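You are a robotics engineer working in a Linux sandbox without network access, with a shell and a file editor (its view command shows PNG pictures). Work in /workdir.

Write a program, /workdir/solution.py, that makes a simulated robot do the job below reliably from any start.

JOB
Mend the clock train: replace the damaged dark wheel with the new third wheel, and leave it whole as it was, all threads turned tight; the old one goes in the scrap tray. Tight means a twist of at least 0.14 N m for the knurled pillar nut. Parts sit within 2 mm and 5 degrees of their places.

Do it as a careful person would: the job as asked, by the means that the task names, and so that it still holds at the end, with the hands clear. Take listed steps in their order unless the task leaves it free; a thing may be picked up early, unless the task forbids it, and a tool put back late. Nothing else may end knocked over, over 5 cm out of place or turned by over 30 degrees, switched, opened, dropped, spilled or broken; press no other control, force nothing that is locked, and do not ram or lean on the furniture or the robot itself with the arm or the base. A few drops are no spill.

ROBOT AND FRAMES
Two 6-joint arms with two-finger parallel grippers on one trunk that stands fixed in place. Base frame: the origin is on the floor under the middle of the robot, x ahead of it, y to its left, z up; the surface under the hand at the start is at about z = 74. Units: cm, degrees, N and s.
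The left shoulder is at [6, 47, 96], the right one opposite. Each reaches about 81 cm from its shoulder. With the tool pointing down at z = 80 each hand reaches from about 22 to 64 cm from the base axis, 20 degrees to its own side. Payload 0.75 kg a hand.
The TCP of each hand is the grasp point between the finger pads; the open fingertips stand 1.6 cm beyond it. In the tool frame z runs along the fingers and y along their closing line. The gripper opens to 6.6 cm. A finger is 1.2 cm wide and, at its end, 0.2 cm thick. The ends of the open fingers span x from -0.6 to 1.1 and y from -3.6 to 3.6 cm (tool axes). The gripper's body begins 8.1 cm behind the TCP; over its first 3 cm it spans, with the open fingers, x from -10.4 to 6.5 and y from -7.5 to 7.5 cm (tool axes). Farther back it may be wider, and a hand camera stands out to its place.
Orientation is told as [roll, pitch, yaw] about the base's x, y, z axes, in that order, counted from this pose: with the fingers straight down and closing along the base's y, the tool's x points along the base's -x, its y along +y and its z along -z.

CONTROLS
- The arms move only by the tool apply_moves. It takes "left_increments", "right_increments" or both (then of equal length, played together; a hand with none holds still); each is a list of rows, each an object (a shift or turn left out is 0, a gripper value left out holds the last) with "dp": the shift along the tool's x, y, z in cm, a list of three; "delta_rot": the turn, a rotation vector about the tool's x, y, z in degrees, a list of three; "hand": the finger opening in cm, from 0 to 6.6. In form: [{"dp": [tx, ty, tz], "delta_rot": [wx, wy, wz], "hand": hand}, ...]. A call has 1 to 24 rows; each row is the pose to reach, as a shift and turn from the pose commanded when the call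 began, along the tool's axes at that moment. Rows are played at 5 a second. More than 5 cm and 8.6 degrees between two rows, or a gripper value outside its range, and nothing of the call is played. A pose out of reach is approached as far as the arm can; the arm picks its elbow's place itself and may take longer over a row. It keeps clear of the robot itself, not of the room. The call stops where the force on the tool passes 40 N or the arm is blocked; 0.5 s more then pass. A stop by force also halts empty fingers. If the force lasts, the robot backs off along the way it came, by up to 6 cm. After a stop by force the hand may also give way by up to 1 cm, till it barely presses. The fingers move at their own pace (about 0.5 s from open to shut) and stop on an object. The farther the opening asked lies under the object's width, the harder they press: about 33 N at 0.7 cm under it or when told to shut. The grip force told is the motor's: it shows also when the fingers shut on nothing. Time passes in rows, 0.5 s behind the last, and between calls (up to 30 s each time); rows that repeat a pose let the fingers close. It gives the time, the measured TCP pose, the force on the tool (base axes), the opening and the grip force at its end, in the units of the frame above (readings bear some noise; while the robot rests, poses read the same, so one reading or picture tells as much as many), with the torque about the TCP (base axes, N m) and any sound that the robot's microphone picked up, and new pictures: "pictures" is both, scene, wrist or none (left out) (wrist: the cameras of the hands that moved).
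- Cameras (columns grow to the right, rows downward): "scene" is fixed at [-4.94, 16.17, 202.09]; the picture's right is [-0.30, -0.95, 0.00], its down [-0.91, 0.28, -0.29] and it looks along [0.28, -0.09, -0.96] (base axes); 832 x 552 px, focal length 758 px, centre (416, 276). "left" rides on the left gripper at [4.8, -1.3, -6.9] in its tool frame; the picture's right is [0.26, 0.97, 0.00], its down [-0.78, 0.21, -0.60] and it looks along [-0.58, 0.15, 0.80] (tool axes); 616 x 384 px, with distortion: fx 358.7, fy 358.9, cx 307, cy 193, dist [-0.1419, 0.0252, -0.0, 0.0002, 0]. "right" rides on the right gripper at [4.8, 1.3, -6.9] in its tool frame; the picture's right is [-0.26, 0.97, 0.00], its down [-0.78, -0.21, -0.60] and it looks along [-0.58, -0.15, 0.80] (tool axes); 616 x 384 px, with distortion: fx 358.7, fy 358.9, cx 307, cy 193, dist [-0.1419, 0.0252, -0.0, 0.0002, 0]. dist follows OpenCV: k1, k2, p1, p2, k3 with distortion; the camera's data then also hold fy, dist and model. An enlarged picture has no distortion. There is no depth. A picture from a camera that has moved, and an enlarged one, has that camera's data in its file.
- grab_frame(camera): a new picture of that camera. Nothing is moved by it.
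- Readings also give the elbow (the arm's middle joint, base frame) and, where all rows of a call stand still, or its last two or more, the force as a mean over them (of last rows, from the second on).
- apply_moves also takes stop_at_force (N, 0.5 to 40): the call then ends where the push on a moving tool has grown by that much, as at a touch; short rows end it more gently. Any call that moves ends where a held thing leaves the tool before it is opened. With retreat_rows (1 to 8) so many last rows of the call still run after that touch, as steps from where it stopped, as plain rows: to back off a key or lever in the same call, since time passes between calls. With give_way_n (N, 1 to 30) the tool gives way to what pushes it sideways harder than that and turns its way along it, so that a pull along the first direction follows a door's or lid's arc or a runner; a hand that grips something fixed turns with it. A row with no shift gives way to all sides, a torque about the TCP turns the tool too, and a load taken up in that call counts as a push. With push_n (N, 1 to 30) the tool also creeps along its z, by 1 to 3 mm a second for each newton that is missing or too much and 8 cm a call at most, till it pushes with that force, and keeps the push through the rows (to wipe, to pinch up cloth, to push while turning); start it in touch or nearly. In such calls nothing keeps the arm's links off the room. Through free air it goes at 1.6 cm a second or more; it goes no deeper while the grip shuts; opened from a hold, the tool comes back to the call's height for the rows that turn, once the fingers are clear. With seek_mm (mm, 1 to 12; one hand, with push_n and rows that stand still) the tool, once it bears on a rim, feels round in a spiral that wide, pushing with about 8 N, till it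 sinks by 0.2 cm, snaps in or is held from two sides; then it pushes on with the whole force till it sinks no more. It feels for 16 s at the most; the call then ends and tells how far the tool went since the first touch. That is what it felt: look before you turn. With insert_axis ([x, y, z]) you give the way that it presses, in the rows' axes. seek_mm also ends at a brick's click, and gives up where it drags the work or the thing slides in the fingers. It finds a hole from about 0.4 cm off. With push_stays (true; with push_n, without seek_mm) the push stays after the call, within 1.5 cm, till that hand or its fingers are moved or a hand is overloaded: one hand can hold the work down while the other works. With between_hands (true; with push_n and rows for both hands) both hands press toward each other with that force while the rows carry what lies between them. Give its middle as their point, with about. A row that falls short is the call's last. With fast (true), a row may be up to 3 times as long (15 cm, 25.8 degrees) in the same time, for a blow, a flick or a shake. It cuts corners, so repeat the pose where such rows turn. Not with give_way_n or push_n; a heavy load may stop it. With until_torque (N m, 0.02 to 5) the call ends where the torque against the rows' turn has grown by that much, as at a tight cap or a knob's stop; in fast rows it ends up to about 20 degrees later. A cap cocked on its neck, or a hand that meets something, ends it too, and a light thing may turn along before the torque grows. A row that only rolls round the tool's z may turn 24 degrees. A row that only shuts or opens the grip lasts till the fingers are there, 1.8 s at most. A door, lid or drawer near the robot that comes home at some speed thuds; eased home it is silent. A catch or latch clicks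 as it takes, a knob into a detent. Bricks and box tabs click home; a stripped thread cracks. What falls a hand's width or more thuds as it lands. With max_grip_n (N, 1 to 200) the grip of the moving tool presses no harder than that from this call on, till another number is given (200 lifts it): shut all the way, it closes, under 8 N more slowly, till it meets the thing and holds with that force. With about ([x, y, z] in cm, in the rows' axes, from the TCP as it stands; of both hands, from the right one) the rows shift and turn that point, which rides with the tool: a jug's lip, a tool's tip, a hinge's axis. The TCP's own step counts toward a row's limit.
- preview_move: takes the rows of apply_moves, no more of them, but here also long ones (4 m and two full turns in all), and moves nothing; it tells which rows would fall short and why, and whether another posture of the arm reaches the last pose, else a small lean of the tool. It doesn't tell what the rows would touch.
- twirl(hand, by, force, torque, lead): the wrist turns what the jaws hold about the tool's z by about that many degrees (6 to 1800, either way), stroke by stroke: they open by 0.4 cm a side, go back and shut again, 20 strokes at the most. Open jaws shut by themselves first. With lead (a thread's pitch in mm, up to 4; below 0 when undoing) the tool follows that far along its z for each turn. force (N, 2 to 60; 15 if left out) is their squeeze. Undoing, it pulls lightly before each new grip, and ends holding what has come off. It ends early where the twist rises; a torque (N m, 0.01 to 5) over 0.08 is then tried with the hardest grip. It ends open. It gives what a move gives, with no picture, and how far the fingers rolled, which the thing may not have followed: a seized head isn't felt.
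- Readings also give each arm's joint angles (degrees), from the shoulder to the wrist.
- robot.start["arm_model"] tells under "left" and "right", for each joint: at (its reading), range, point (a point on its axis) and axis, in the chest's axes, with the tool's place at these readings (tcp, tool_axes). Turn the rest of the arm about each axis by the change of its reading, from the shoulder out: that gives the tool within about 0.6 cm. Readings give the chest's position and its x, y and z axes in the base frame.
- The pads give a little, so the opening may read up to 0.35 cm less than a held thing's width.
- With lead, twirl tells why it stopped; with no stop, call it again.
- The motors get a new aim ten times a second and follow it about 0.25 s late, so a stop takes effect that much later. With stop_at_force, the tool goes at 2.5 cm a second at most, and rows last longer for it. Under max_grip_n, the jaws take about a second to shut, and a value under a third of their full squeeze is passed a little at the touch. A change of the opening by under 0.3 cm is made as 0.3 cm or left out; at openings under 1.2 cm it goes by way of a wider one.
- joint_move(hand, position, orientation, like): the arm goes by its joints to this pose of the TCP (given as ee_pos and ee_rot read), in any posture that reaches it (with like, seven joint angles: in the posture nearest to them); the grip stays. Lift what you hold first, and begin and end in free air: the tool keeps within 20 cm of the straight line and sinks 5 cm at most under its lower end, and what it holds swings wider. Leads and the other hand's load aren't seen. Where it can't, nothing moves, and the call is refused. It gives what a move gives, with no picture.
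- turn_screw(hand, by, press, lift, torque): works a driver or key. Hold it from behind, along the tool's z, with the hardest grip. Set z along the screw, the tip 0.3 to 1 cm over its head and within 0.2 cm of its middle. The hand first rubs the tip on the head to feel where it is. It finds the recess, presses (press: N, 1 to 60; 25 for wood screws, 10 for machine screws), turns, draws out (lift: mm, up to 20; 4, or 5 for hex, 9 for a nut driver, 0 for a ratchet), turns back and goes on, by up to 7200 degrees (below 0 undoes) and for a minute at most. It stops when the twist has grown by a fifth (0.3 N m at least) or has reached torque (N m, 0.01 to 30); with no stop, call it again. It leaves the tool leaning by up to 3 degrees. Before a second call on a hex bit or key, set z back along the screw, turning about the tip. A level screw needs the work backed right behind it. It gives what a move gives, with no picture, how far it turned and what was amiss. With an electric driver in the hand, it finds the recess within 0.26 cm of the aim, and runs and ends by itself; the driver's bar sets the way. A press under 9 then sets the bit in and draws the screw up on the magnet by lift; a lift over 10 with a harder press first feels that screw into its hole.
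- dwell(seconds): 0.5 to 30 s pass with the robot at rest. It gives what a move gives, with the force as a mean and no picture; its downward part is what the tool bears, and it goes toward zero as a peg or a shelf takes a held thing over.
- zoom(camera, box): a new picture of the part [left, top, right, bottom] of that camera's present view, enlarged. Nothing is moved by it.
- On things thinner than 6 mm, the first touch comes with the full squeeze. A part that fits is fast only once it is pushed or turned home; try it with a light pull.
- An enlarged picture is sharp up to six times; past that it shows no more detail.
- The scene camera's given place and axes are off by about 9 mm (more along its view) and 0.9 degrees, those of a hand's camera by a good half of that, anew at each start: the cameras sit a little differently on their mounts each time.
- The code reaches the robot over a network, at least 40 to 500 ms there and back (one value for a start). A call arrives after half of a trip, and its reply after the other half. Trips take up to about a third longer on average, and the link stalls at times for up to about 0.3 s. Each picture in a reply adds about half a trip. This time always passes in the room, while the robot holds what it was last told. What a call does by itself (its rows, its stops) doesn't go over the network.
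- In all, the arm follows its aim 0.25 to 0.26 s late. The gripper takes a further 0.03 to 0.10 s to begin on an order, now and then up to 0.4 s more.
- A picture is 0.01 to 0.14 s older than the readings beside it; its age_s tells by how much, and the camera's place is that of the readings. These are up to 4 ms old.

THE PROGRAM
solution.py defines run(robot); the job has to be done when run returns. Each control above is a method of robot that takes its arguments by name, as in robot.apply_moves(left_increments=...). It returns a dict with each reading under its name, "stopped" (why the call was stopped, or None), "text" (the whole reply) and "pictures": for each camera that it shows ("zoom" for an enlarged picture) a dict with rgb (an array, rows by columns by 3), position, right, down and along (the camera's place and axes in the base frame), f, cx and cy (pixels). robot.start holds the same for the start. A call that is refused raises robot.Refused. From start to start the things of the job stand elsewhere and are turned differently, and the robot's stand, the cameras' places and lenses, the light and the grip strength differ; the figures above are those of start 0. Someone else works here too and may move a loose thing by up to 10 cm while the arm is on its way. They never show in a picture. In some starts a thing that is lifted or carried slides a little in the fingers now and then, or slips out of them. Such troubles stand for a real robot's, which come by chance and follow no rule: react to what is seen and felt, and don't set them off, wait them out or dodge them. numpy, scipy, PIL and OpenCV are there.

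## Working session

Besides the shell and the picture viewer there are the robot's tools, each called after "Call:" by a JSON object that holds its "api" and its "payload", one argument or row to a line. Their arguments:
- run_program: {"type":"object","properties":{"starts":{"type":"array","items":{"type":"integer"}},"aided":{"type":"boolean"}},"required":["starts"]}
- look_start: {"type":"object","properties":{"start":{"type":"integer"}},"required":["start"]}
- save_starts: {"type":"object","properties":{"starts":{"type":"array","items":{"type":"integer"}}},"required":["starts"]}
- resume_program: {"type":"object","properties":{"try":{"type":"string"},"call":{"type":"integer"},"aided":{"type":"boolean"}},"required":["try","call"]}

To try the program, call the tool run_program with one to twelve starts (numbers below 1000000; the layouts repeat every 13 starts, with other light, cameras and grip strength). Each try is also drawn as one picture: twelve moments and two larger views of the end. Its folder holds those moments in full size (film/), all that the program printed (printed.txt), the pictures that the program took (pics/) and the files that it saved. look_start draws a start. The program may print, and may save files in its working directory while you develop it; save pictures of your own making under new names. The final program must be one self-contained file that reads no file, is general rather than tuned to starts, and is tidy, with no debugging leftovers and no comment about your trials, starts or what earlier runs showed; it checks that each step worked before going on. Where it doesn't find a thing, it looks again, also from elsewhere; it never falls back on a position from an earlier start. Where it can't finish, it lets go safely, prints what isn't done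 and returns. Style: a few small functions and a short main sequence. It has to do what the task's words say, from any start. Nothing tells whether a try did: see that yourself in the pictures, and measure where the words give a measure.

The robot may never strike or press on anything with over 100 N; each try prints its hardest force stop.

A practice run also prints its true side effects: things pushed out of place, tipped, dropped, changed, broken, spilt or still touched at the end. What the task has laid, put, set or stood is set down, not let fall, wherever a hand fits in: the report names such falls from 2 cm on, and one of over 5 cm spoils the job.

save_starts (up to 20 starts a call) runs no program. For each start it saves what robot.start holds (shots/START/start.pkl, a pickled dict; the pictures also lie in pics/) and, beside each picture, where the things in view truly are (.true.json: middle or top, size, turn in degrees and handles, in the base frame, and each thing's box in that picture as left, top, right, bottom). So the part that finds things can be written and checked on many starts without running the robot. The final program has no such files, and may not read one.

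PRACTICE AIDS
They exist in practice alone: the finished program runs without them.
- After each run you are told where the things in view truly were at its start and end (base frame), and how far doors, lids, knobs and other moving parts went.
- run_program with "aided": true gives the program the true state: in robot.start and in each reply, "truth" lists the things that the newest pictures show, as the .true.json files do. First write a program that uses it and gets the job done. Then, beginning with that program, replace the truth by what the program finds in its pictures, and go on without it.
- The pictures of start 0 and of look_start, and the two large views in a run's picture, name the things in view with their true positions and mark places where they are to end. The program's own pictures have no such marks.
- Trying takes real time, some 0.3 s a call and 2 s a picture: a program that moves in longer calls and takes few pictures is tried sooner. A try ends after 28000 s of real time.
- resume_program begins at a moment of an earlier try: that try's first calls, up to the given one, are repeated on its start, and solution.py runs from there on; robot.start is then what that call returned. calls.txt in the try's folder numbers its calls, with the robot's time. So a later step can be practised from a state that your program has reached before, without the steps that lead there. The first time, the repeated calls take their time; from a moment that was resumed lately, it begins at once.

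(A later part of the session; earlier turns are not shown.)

View /workdir/runs/054_start205/film.png

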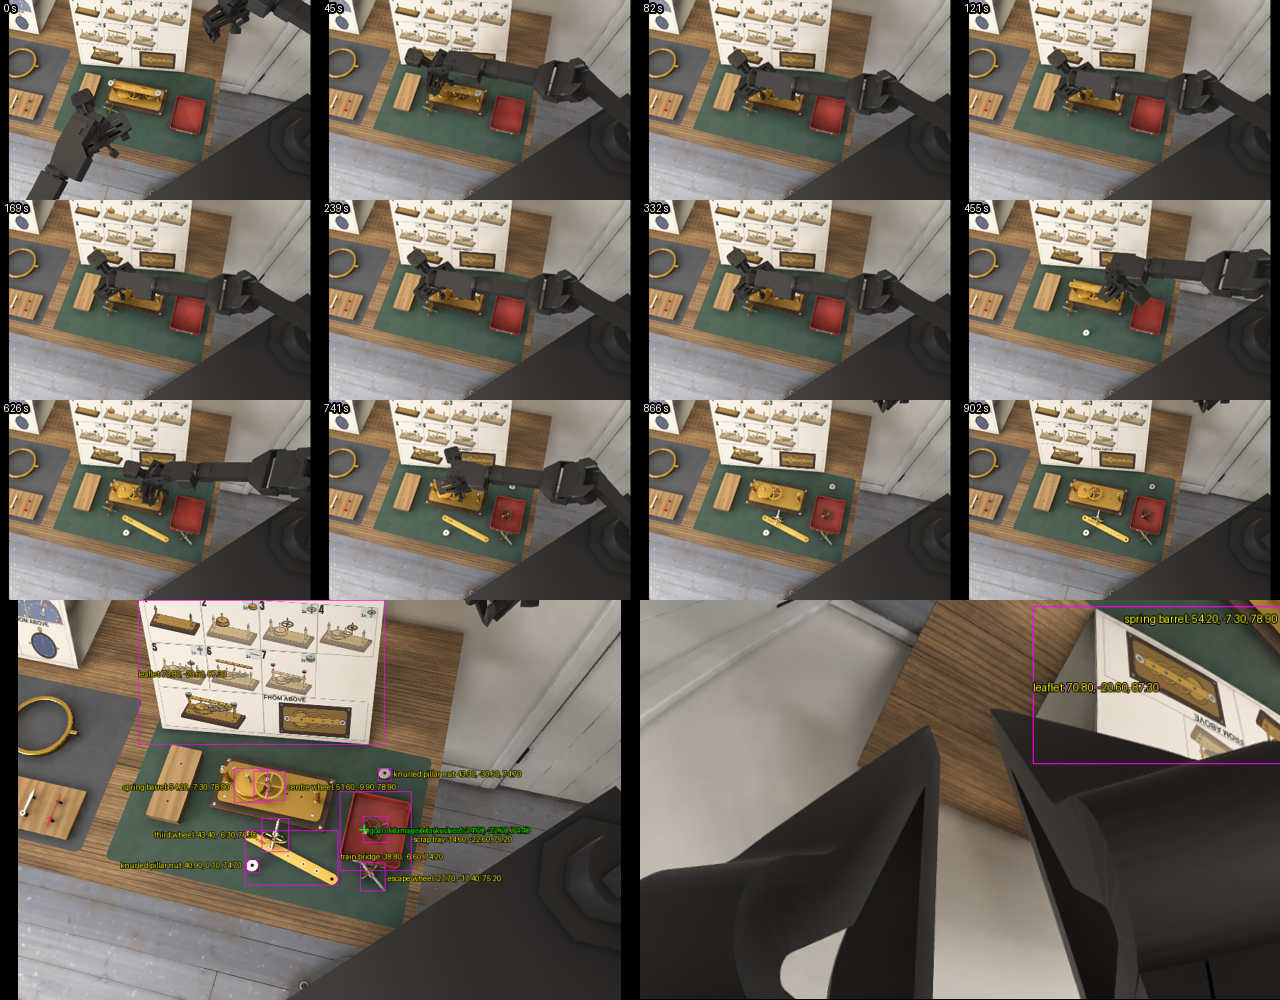

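```bash
cd /workdir; ls; ls dev src keep | head -80; wc -l src/*
```

```text
dev
keep
pics
runs
shots
solution.py
src
src_old
start0
dev:
an1.py
an2.py
ba1.pkl
ba1.py
base0.py
btest.py
build.py
cams5.pkl
count.txt
drop.py
env.py
f13.sh
fake.py
fing1.py
fing2.py
fing3.py
kin0.py
kin1.py
lag.py
mock.py
mont.py
mov1.py
ntest.py
plays.py
plot.py
rect.py
rolls.py
slips.py
sub.py
sum.py
t1.py
t10.py
t11.py
t12.py
t13.py
t14.py
t15.py
t2.py
t3.py
t4.py
t5.py
t6.py
t7.py
t8.py
t9.py
t_common.py
wset.py
wtest.py
wtest2.py

keep:
final_053.py
src_053

src:
10_geom.py
20_vision.py
30_shapes.py
40_hand.py
50_bench.py
60_workshop.py
70_plan.py
80_steps.py
90_main.py
   110 src/10_geom.py
   318 src/20_vision.py
   120 src/30_shapes.py
   355 src/40_hand.py
   331 src/50_bench.py
   227 src/60_workshop.py
   156 src/70_plan.py
   420 src/80_steps.py
    85 src/90_main.py
  2122 total
```

```bash
cd /workdir; cat src/10_geom.py src/20_vision.py src/30_shapes.py
```

```text
"""Mends the clock train: changes the damaged third wheel for the new one.

Both pillar nuts, the bridge and the escape wheel, which overlaps the third wheel, are laid on the mat. The
damaged wheel goes into the scrap tray, the new one into its place, and the rest is put back in reverse order.

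Units are cm, degrees and N. Poses are 4 x 4 matrices. The hands find their true place by fitting the
outlines of the movement, of their own fingers and of the part that they hold to their camera's picture.
"""
import contextlib
import copy
import functools

import cv2
import numpy as np
from scipy.spatial.transform import Rotation

UP = np.array([0., 0., 1.])
TOOL_DOWN = np.diag([-1., 1., -1.])


class Failed(Exception):
    """A step did not work."""


class Lost(Failed):
    """A part left the fingers."""


# ---------------------------------------------------------------- geometry

def frame(rotation=np.eye(3), position=(0, 0, 0)):
    pose = np.eye(4)
    pose[:3, :3], pose[:3, 3] = rotation, position
    return pose


def turn(vector):
    return Rotation.from_rotvec(vector, degrees=True).as_matrix()


def turn_of(rotation):
    return Rotation.from_matrix(rotation).as_rotvec(degrees=True)


def inverse(pose):
    return frame(pose[:3, :3].T, -pose[:3, :3].T @ pose[:3, 3])


def carry(pose, points):
    """Where points of a frame are when it has a pose, or each of several."""
    moved = np.asarray(points, float) @ np.swapaxes(pose[..., :3, :3], -1, -2)
    return moved + (pose[:, None, :3, 3] if pose.ndim == 3 else pose[:3, 3])


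def unit(vector):
    return np.asarray(vector, float) / np.linalg.norm(vector, axis=-1, keepdims=True)


def heading(degrees):
    return np.array([np.cos(np.radians(degrees)), np.sin(np.radians(degrees)), 0.])


def bearing(vector):
    return np.degrees(np.arctan2(vector[1], vector[0]))


def wrap(degrees):
    return (degrees + 180) % 360 - 180


def angle(a, b):
    return np.degrees(np.arccos(np.clip(unit(a) @ unit(b), -1, 1)))


def shifted(pose, shift):
    return frame(pose[:3, :3], pose[:3, 3] + shift)


def nudged(pose, change):
    """The pose shifted by change[:3] and turned about its own origin by change[3:6]."""
    return frame(turn(change[3:6]) @ pose[:3, :3], pose[:3, 3] + change[:3])


def swung(pose, point, vector):
    """The pose turned about a point."""
    return frame(turn(vector), point - turn(vector) @ point) @ pose


def difference(goal, pose):
    """The change that nudges the pose to the goal."""
    return np.r_[goal[:3, 3] - pose[:3, 3], turn_of(goal[:3, :3] @ pose[:3, :3].T)]


def spun(degrees, position=(0, 0, 0)):
    return frame(turn(UP * degrees), position)


def tool_pose(position, yaw, lean, point=(0, 0, 0)):
    """A point of the tool is at the position, the closing line is level, and the fingers lean toward the yaw."""
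    rotation = turn(UP * yaw) @ turn([0, -lean, 0]) @ TOOL_DOWN
    return frame(rotation, position - rotation @ point)


def yaw_of(pose):
    return bearing(pose[:3, 1]) - 90


def ramp(value, low, high):
    return np.clip((value - low) / (high - low), 0, 1)


# ---------------------------------------------------------------- pictures and outline fitting

class View:
    """A picture without distortion, its camera's pose, and a mask of the pixels that count."""

    def __init__(self, picture, gains=1):
        self.rgb = (picture['rgb'] * gains).astype(np.float32)
        self.valid = np.ones(self.rgb.shape[:2], np.uint8)
        self.f = float(picture['f'])
        self.centre = np.array([picture['cx'], picture['cy']]) - .5
        axes = np.c_[picture['right'], picture['down'], picture['along']]
        self.pose = frame(Rotation.from_matrix(axes).as_matrix(), picture['position'])
        self.contrasts = {}
        if 'dist' in picture:
            self.straighten(picture)

    def straighten(self, picture):
        lens = np.array([[self.f, 0, self.centre[0]], [0, picture['fy'], self.centre[1]], [0, 0, 1]])
        margin = np.array([40, 24])
        self.centre = self.centre + margin
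        plain = np.array([[self.f, 0, self.centre[0]], [0, self.f, self.centre[1]], [0, 0, 1]])
        size = tuple(int(n) for n in self.rgb.shape[1::-1] + 2 * margin)
        maps = cv2.initUndistortRectifyMap(lens, np.array(picture['dist'], float), None, plain, size, cv2.CV_32FC1)
        self.rgb = cv2.remap(self.rgb, *maps, cv2.INTER_CUBIC, borderMode=cv2.BORDER_REPLICATE).clip(0, 255)
        self.valid = cv2.remap(self.valid, *maps, cv2.INTER_NEAREST)

    def balance(self):
        """Gives the cutting mat, the greenest thing on the table, its usual tint; tells the colour gains for that."""
        pixels = self.project(lattice((22, -30, TABLE), (62, 30, TABLE), .7))
        colours = sample(cv2.blur(self.rgb, (3, 3)), pixels)[sample(self.valid, pixels) > 0] + 1
        warmth = colours[:, 0] / colours[:, 1] + (colours[:, 1] < 35)
        mat = np.median(colours[warmth < 1.13 * np.percentile(warmth, 5)], 0)
        gains = np.clip(np.array([.79, 1, .86]) * mat[1] / mat, .75, 1.25)
        self.rgb *= gains
        return gains

    def pixels(self, points):
        """Where points given in the camera's frame appear."""
        return points[..., :2] / np.maximum(points[..., 2:], .5) * self.f + self.centre

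    def ray(self, pixel):
        return self.pose[:3, :3] @ np.r_[(np.asarray(pixel) - self.centre) / self.f, 1]

    def project(self, points):
        """Where points of the room appear."""
        return self.pixels(carry(inverse(self.pose), points))

    def without(self, *shapes):
        """The same view, less what shapes in the room cover."""
        view = copy.copy(self)
        view.valid, view.contrasts = self.valid.copy(), {}
        for _, corners in (solid for shape in shapes for solid in shape.solids):
            if carry(inverse(self.pose), corners)[:, 2].max() > 1:
                paint(view.valid, self.project(corners), 2, 0)
        return view

    def share(self, points, material):
        """How much the visible ones of some points in the room look like a material, on average."""
        pixels = self.project(points)
        seen = sample(self.valid, pixels)
        return np.sum(likeness(sample(self.rgb, pixels), material) * seen) / max(seen.sum(), 1)

    def colour(self, points):
        """The usual colour at some points in the room."""
        return np.median(sample(self.rgb, self.project(points)), 0)

    def gleam(self, points):
        """How far some points in the room stand out in blue, as a steel arbor does from brass and mat: -1 to 1."""
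        scale = self.f / np.linalg.norm(np.reshape(points, (-1, 3))[0] - self.pose[:3, 3])
        fine, coarse = (cv2.GaussianBlur(self.rgb[..., 2], (0, 0), size * scale) for size in (.1, .5))
        return sample(np.tanh((fine - coarse) / 40) * self.valid, self.project(points))

    def contrast(self, material, step):
        """For eight directions, how far the material ends at each pixel of the picture thinned by step."""
        if (material, step) not in self.contrasts:
            like = cv2.blur(likeness(self.rgb, material).astype(np.float32), (step, step))[::step, ::step]
            both = np.dstack([like, self.valid[::step, ::step]])
            sides = np.array([cv2.warpAffine(both, np.c_[np.eye(2), 1.3 * heading(45 * k)[:2]], like.shape[::-1])
                              for k in range(8)])
            inner, outer = sides, np.roll(sides, 4, 0)
            self.contrasts[material, step] = (inner[..., 0] - outer[..., 0]) * inner[..., 1] * outer[..., 1]
        return self.contrasts[material, step]


def sample(image, pixels):
    """The image's values at an array of pixel places; 0 outside it."""
    flat = pixels.reshape(-1, 2).astype(np.float32)
    grid = np.resize(flat, (len(flat) // 1000 + 1, 1000, 2))
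    values = cv2.remap(image, grid, None, cv2.INTER_LINEAR)
    return values.reshape(-1, *image.shape[2:])[:len(flat)].reshape(pixels.shape[:-1] + image.shape[2:])


def likeness(rgb, material):
    """How much each colour looks like the material, from 0 to 1. A material may also be a colour's three numbers."""
    if material.startswith('no '):
        return 1 - likeness(rgb, material[3:])
    if material[0].isdigit():
        return ramp(np.linalg.norm(np.log((rgb + 20) / (np.array(material.split(), float) + 20)), axis=-1), .5, .12)
    red, green, blue = np.moveaxis(np.log(rgb + 4), -1, 0)
    warm, yellow, light = red - green - .03, green - blue - .04, rgb.max(-1)
    tint = np.hypot(warm, yellow)
    if material == 'mat':
        return ramp(warm, -.06, -.16)
    if material == 'wood':
        return ramp(warm, -.1, .05)
    if material == 'red':
        return ramp(warm, .45, .65) * ramp(yellow, .45, .3)
    if material == 'brass':
        glare = ramp(light, 195, 225) * ramp(warm, .17, .1) * ramp(yellow, .13, .22)
        return np.maximum(ramp(yellow, .36, .55) * ramp(light, 35, 60), glare)
    if material == 'bright':
        return np.maximum(likeness(rgb, 'brass'), ramp(rgb[..., :2].min(-1), 200, 230))
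    if material == 'dark':
        return ramp(warm, -.02, .08) * ramp(warm, .65, .45) * ramp(light, 150, 110)
    if material == 'paper':
        return ramp(tint, .3, .16) * ramp(light, 120, 150)
    if material == 'steel':
        return ramp(tint, .3, .16) * ramp(warm, -.17, -.09) * ramp(light, 55, 95)
    if material == 'arbor':
        return ramp(warm, -.19, -.09) * ramp(warm, .6, .4) * ramp(yellow, .26, .14) * ramp(light, 40, 60)
    return ramp(tint, .22, .12) * ramp(light, 125, 85)


class Shape:
    """Convex solids, each a material and its corners. A solid hides those before it in the list.

    One with the material None only hides.
    """

    def __init__(self, solids):
        self.solids = solids
        self.points = np.vstack([corners for _, corners in solids])
        self.ends = np.cumsum([0] + [len(corners) for _, corners in solids])

    def __add__(self, other):
        return Shape(self.solids + other.solids)

    def moved(self, pose):
        return Shape([(material, carry(pose, corners)) for material, corners in self.solids])


def paint(mask, pixels, margin, value):
    hull = cv2.convexHull(pixels.clip(-5000, 5000).round().astype(np.int32))
    cv2.fillConvexPoly(mask, hull, value)
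    if margin:
        cv2.polylines(mask, [hull], True, value, 2 * margin)


class Outline:
    """Probes along the visible outline of a shape whose corners appear at the given pixels."""

    def __init__(self, valid, shape, pixels, spacing=4):
        free = valid.copy()
        rows, self.materials = [np.zeros((0, 4))], [material for material, _ in shape.solids]
        for index in reversed(range(len(shape.solids))):
            own = pixels[shape.ends[index]:shape.ends[index + 1]]
            if self.materials[index]:
                rows.append(self.probes(own, shape.ends[index], index, free, spacing))
            paint(free, own, int(spacing > 3) * 2, 0)
        rows = np.vstack(rows)
        self.first, self.second, self.solid = rows[:, :3].astype(int).T
        self.share = rows[:, 3:]
        along = pixels[self.second] - pixels[self.first]
        self.along = along / np.linalg.norm(along, axis=1, keepdims=True)
        self.normal = self.along[:, ::-1] * [1, -1]

    @staticmethod
    def probes(own, offset, index, free, spacing):
        first = cv2.convexHull(own.astype(np.float32), returnPoints=False)[:, 0]
        second = np.roll(first, -1)
        run = np.r_[0, np.cumsum(np.linalg.norm(own[second] - own[first], axis=1))]
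        steps = np.linspace(0, run[-1], int(np.clip(run[-1] / spacing, 16, 1500)), endpoint=False)
        side = np.searchsorted(run, steps, 'right').clip(1, len(first)) - 1
        share = (steps - run[side]) / np.maximum(np.diff(run)[side], 1e-9)
        at = own[first[side]] + share[:, None] * (own[second[side]] - own[first[side]])
        rows = np.c_[first[side] + offset, second[side] + offset, np.full(len(side), index), share]
        return rows[sample(free, at) > 0]

    def at(self, pixels):
        return pixels[self.first] * (1 - self.share) + pixels[self.second] * self.share

    def likeness(self, colours):
        """For colours in rows, one row a probe: their likeness to that probe's material."""
        result = np.zeros(colours.shape[:-1])
        for index in np.unique(self.solid):
            result[self.solid == index] = likeness(colours[self.solid == index], self.materials[index])
        return result


def find_edges(view, outline, pixels, reach):
    """For each probe, the best edge within reach along its normal, and how sure it is.

    Colours are averaged along the edge in favour of the material, so that a row of teeth reads as its tips.
    """
    at = outline.at(pixels)
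    steps = np.arange(-reach - 3, reach + 4)
    line = at[:, None] + steps[:, None] * outline.normal[:, None]
    strip = sample(view.rgb, line[:, :, None] + np.arange(-4.5, 5, 1.5)[:, None] * outline.along[:, None, None])
    weights = (outline.likeness(strip) ** 2 + .03) * [.2, .3, .6, 1, .6, .3, .2]
    colours = np.sum(strip * weights[..., None], 2) / weights.sum(2)[..., None]
    like = outline.likeness(colours)
    slope = np.linalg.norm(colours[:, 2:] - colours[:, :-2], axis=2) / (colours[:, 1:-1].max(2) + 60)
    inner, outer = np.maximum(like[:, :-6], like[:, 1:-5]), np.minimum(like[:, 6:], like[:, 5:-1])
    peak = (slope[:, 2:-2] >= slope[:, 1:-3]) & (slope[:, 2:-2] >= slope[:, 3:-1])
    score = np.minimum(slope[:, 2:-2], .4) * peak * (inner - outer).clip(0) * sample(view.valid, line[:, 6:])
    best = np.argmax(score * (1 - .5 * (steps[3:-3] / reach) ** 2), 1)
    row = np.arange(len(at))
    before, here, after = (slope[row, best + k] for k in (1, 2, 3))
    fine = ((before - after) / np.minimum(2 * (before + after - 2 * here), -1e-6)).clip(-.5, .5)
    return at + (best - reach + fine)[:, None] * outline.normal, ramp(score[row, best], .01, .08)


class Fit:
    """Fits parameters to outlines. Each term is (view, shape, its corners in the camera's frame by parameters).

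    spread is how far each parameter may lie from 0. After the fit, support is the share of the outline
    that lies on edges, count their number and doubt the parameters' covariance.
    """

    def __init__(self, terms, spread, start=None, reaches=(10, 6, 3, 3)):
        self.terms, self.spread = terms, np.asarray(spread, float)
        self.x = np.zeros(len(spread)) if start is None else np.array(start, float)
        for reach in reaches:
            self.matches = [self.match(term, reach) for term in terms]
            self.solve(max(.7, reach / 5))
        sure = np.concatenate([sure for _, _, sure in self.matches])
        self.count = float(np.sum(sure * (np.abs(self.misses(self.x)) < 1.5)))
        self.support = self.count / max(len(sure), 1)
        self.merit = self.count * self.support

    def match(self, term, reach):
        view, shape, corners = term
        pixels = view.pixels(corners(self.x))
        outline = Outline(cv2.erode(view.valid, np.ones((5, 5), np.uint8), borderValue=0), shape, pixels)
        return (outline, *find_edges(view, outline, pixels, reach))

    def misses(self, x):
        return np.concatenate([np.sum((outline.at(view.pixels(corners(x))) - edges) * outline.normal, 1)
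                               for (view, _, corners), (outline, edges, _) in zip(self.terms, self.matches)])

    def solve(self, tolerance):
        sure = np.concatenate([sure for _, _, sure in self.matches])
        prior, misses = np.diag(self.spread ** -2), self.misses(self.x)
        slopes = np.array([(self.misses(self.x + step) - misses) / 1e-4 for step in np.eye(len(self.x)) * 1e-4]).T
        for _ in range(6):
            weighted = slopes.T * (.15 * sure / (1 + (misses / tolerance) ** 2) / tolerance ** 2)
            self.doubt = np.linalg.inv(weighted @ slopes + prior)
            self.x = self.x - self.doubt @ (weighted @ misses + prior @ self.x)
            misses = self.misses(self.x)


def best_slide(view, shape, pixels, reach, step):
    """The slide across the picture that lays a shape's outline best on its materials' borders, and its score."""
    outline = Outline(np.ones_like(view.valid), shape, pixels, spacing=2 * step)
    span = int(reach / step)
    score = np.zeros((2 * span + 1, 2 * span + 1), np.float32)
    ways = np.round(bearing(outline.normal.T) / 45).astype(int) % 8
    for (x, y), way, solid in zip((outline.at(pixels) / step).round().astype(int) - span, ways, outline.solid):
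        contrast = view.contrast(outline.materials[solid], step)[way]
        patch = contrast[max(y, 0):y + 2 * span + 1, max(x, 0):x + 2 * span + 1]
        score[max(-y, 0):, max(-x, 0):][:len(patch), :patch.shape[1]] += patch
    score = cv2.GaussianBlur(score, (3, 3), .7) / (len(ways) + 10)
    return (np.array(np.unravel_index(score.argmax(), score.shape)[::-1]) - span) * step, score.max()


def as_seen(shape_from, pose, eye):
    """A thing's shape as it looks from a point. shape_from takes that point and the way up, in the thing's frame."""
    return shape_from(carry(inverse(pose), eye), pose[2, :3])


def slide_along_table(view, shape_from, pose, reach):
    """Slides a thing by up to reach cm to where the view shows it best: its score, and its pose there."""
    shape = as_seen(shape_from, pose, view.pose[:3, 3]).moved(pose)
    middle = shape.points.mean(0)
    scale = view.f / max(carry(inverse(view.pose), middle)[2], 5)
    slide, score = best_slide(view, shape, view.project(shape.points), reach * scale, int(.17 * scale + .5) or 1)
    ray = view.ray(view.project(middle) + slide)
    return score, shifted(pose, view.pose[:3, 3] + ray * (middle[2] - view.pose[2, 3]) / ray[2] - middle)


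def refine(view, shape_from, pose, pivot, spread, reaches=(8, 5, 3, 3)):
    """Fits a thing's pose, which may change by spread along and about the axes of the pose pivot."""
    shape = as_seen(shape_from, pose, view.pose[:3, 3])
    before, after = inverse(view.pose) @ pivot, inverse(pivot) @ pose
    points = carry(after, shape.points)
    fit = Fit([(view, shape, lambda x: carry(before @ nudged(np.eye(4), x), points))], spread, reaches=reaches)
    fit.pose = pivot @ nudged(np.eye(4), fit.x) @ after
    return fit


def between_pads(view, shape_from, pose, tool, tilts):
    """The pose of a held thing, which may have slid and tilted between the pads, or None.

    With brass behind it, little of its outline shows, and that only tells of a large slide.
    """
    pads = tool @ frame(position=FINGERTIP - UP * .4)
    starts = [shifted(swung(pose, pads[:3, 3], pads[:3, 1] * tilt), pads[:3, 0] * slide)
              for tilt in tilts for slide in (0, -.5, .5)]
    fits = [refine(view, shape_from, start, pads, [.3, .05, .3, 1.2, 8, 1.2], (14, 9, 5, 3, 3)) for start in starts]
    fit = max(fits, key=lambda each: each.merit)
    telling = fit.support > .5 or np.linalg.norm((fit.pose - pose)[:3, 3]) > .5
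    return fit.pose if fit.merit > 15 and telling else None


def candidates(view, shape_from, guesses, reach):
    """The guessed poses, each slid to its best place, the likeliest first."""
    slid = [slide_along_table(view, shape_from, pose, reach) for pose in guesses]
    return [pose for _, pose in sorted(slid, key=lambda each: -each[0])]


def locate(view, shape_from, guesses, reach, spread):
    """The best fit of a thing within reach of a guessed pose. The guesses are listed rest by rest, the usual first."""
    middle = shape_from(UP * 50, UP).points.mean(0)
    fits = [(refine(view, shape_from, pose, frame(position=carry(pose, middle)), spread, (12, 8, 5, 3, 3)), rank)
            for rank, poses in enumerate(guesses)
            for pose in candidates(view, shape_from, poses, reach)[:2 if rank else 4]]
    return max(fits, key=lambda each: each[0].merit * (.75 if each[1] else 1))[0]


# ---------------------------------------------------------------- what the things look like
# The movement's frame: x along the train from the barrel to the escape wheel, z up from the table top.
# A loose part's frame has its origin in the middle of its underside (a wheel's: at its lower pivot's end).

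TABLE = 74.0
PLATE_TOP, WHEEL_SEAT, BRIDGE_SEAT, NUT_SEAT, STUD_TOP = 2.2, 1.6, 7.6, 8.0, 8.95
PILLARS = (-8.7, 8.7)
ARBORS = {'barrel': -4.2, 'centre': -.476, 'third': 2.747, 'escape': 5.58}
DISCS = {'barrel': (3.1, .7, 2.5), 'centre': (2.6, 2.8, 3.05), 'third': (2.2, 3.5, 3.75), 'escape': (1.65, 4.2, 4.45)}
TEETH, OPENINGS = .24, {'centre': 2.3, 'third': 1.93, 'escape': 1.42}
CORNERS = [(a, b) for a in (-1, 1) for b in (-1, 1)]
FINGERTIP, FULL_GAP = np.array([.25, 0, 1.6]), 6.6


def circle(radius, z, x=0., y=0., sides=24):
    around = np.linspace(0, 2 * np.pi, sides, endpoint=False)
    return np.c_[x + radius * np.cos(around), y + radius * np.sin(around), np.full(sides, z)]


def cylinder(radius, low, high, x=0., y=0., sides=24):
    return np.vstack([circle(radius, z, x, y, sides) for z in (low, high)])


def slab(half_x, half_y, rounding, low, high):
    return np.vstack([cylinder(rounding, low, high, a * (half_x - rounding), b * (half_y - rounding))
                      for a, b in CORNERS])


def lattice(low, high, spacing=1.3):
    """Points that fill a box."""
    axes = [np.linspace(a, b, int(np.ceil((b - a) / spacing)) + 1) for a, b in zip(low, high)]
    return np.stack(np.meshgrid(*axes), -1).reshape(-1, 3)


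GRIPPER_BODY = np.vstack([
    lattice((-3.5, -7.5, -12), (3.5, 7.5, -8), 2), lattice((-10.4, -2.6, -14), (-4, 2.6, -9.7), 2),
    lattice((3.5, -2.8, -8.5), (6.5, 2.8, -6)), lattice((-4, -4, -24), (6, 4, -14), 4)])


@functools.cache
def finger_points(gap):
    """Points on both fingers, in the tool's frame."""
    points = []
    for z in np.r_[1.6:-2:-.4, -2:-8:-1]:
        low, high, thick = (np.interp(z, [-4.5, -1.4, 1.6], values)
                            for values in ([-2.3, -1.07, -.25], [2.2, 1.42, .75], [3, 1.33, .15]))
        points += [(x, side * (gap / 2 + y), z) for x in np.linspace(low, high, 5)
                   for y in (0, thick / 2, thick) for side in (-1, 1)]
    return np.array(points)


def fingers_shape(gap):
    """The last 3 cm of both fingers, in the tool's frame; what lies behind only hides."""
    solids = []
    for side in (-1, 1):
        tip = [(x, y, 1.6) for x in (-.25, .75) for y in (0, .15)]
        rear = [(-1.07, .17, -1.4), (1.3, .17, -1.4), (-1.07, 1.33, -1.4), (1.42, 1.33, -1.4)]
        root = [(x, y, z) for x in (-1.3, 1.6) for y in (0, 1.7) for z in (-1.1, -2.5)]
        root += [(x, y, -4.5) for x in (-2.3, 2.2) for y in (0, 3)]
        for material, corners in (('black', tip + rear), (None, root)):
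            solids.append((material, (np.array(corners) + [0, gap / 2, 0]) * [1, side, 1]))
    return Shape(solids)


def jewels_shape(*_):
    return Shape([('steel', circle(.38, .4, x)) for x in ARBORS.values()])


def bridge_shape():
    return Shape([('bright', slab(9.7, 1, .99, 0, .4))]) + jewels_shape()


def nut_shape(eye, up):
    """Only what faces up counts, since the rest mirrors the table."""
    collar, knurl = cylinder(.65, 0, .3), cylinder(1.08, .3, 1.4, sides=48)
    if abs(up[2]) > .5:
        face, inner, hole = (1.4, 1.2, 1.4) if up[2] > 0 else (.3, .5, 0)
        top = [('steel', np.vstack([circle(1.02, face, sides=48), circle(1.05, inner, sides=48)]))]
        body = [(None, collar)] + top if up[2] > 0 else top + [(None, collar)]
        return Shape(body + [('no steel', circle(.325, hole))])
    face = circle(1.05, 1.4 if eye[2] > .85 else .3, sides=48)
    return Shape([('steel', knurl), ('no steel', face), (None, face[face[:, :2] @ eye[:2] < 0] * [1.1, 1.1, 1])])


def wheel_shape(name, material, eye):
    """A wheel as seen from a point: the nearer solids come last."""
    radius, low, high = DISCS[name]
    lower = [('arbor', cylinder(.15, 0, .6)), ('arbor', cylinder(.3, .6, low - .9)),
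             ('arbor', cylinder(.47, low - .9, low - .2))]
    upper = [(None, cylinder(.5, high, high + .25)), ('arbor', cylinder(.3, high + .25, 6)),
             ('arbor', cylinder(.15, 6, 6.4))]
    disc, toward = [(material, cylinder(radius + TEETH, low, high, sides=48))], unit(eye - UP * low)
    if abs(toward[2]) > .35:
        opening = circle(OPENINGS[name], low, sides=48)
        opening[opening[:, :2] @ toward[:2] * toward[2] > 0, 2] = high
        disc.append(('no ' + material, opening))
    return Shape(lower + disc + upper if toward[2] > 0 else upper[::-1] + disc + lower[::-1])


def movement_shape(fitted):
    """The movement with those of its wheels, its bridge and its nuts (named by their x) that are fitted."""
    solids = [('wood', slab(11.2, 5.48, .15, 0, 1))]
    solids += [('steel', circle(.36, 1.15, a * 10.4, b * 4.7)) for a, b in CORNERS]
    solids += [('brass', slab(10, 4.2, 1, 1.8, PLATE_TOP))]
    solids += [('steel', circle(.36, PLATE_TOP, a * 8.6, b * 3)) for a, b in CORNERS]
    wheels = [name for name in ARBORS if name in fitted | {'barrel'}]
    solids += [('no brass', circle(.17, PLATE_TOP, ARBORS[name])) for name in ARBORS if name not in wheels]
    for name in wheels:
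        radius, low, high = DISCS[name]
        solids += [(None, cylinder(radius + TEETH, WHEEL_SEAT + low, WHEEL_SEAT + high, ARBORS[name])),
                   (None, cylinder(.35, PLATE_TOP, 8.2, ARBORS[name]))]
    solids += [(None, cylinder(.7, PLATE_TOP, BRIDGE_SEAT, x)) for x in PILLARS]
    if 'bridge' in fitted:
        solids += bridge_shape().moved(frame(position=UP * BRIDGE_SEAT)).solids
    for x in PILLARS:
        stud = np.vstack([cylinder(.3, NUT_SEAT, STUD_TOP - .1, x), circle(.22, STUD_TOP, x)])
        solids += [(None, cylinder(1.15, NUT_SEAT, 9.4, x)) if x in fitted else ('steel', stud)]
    return Shape(solids)
```

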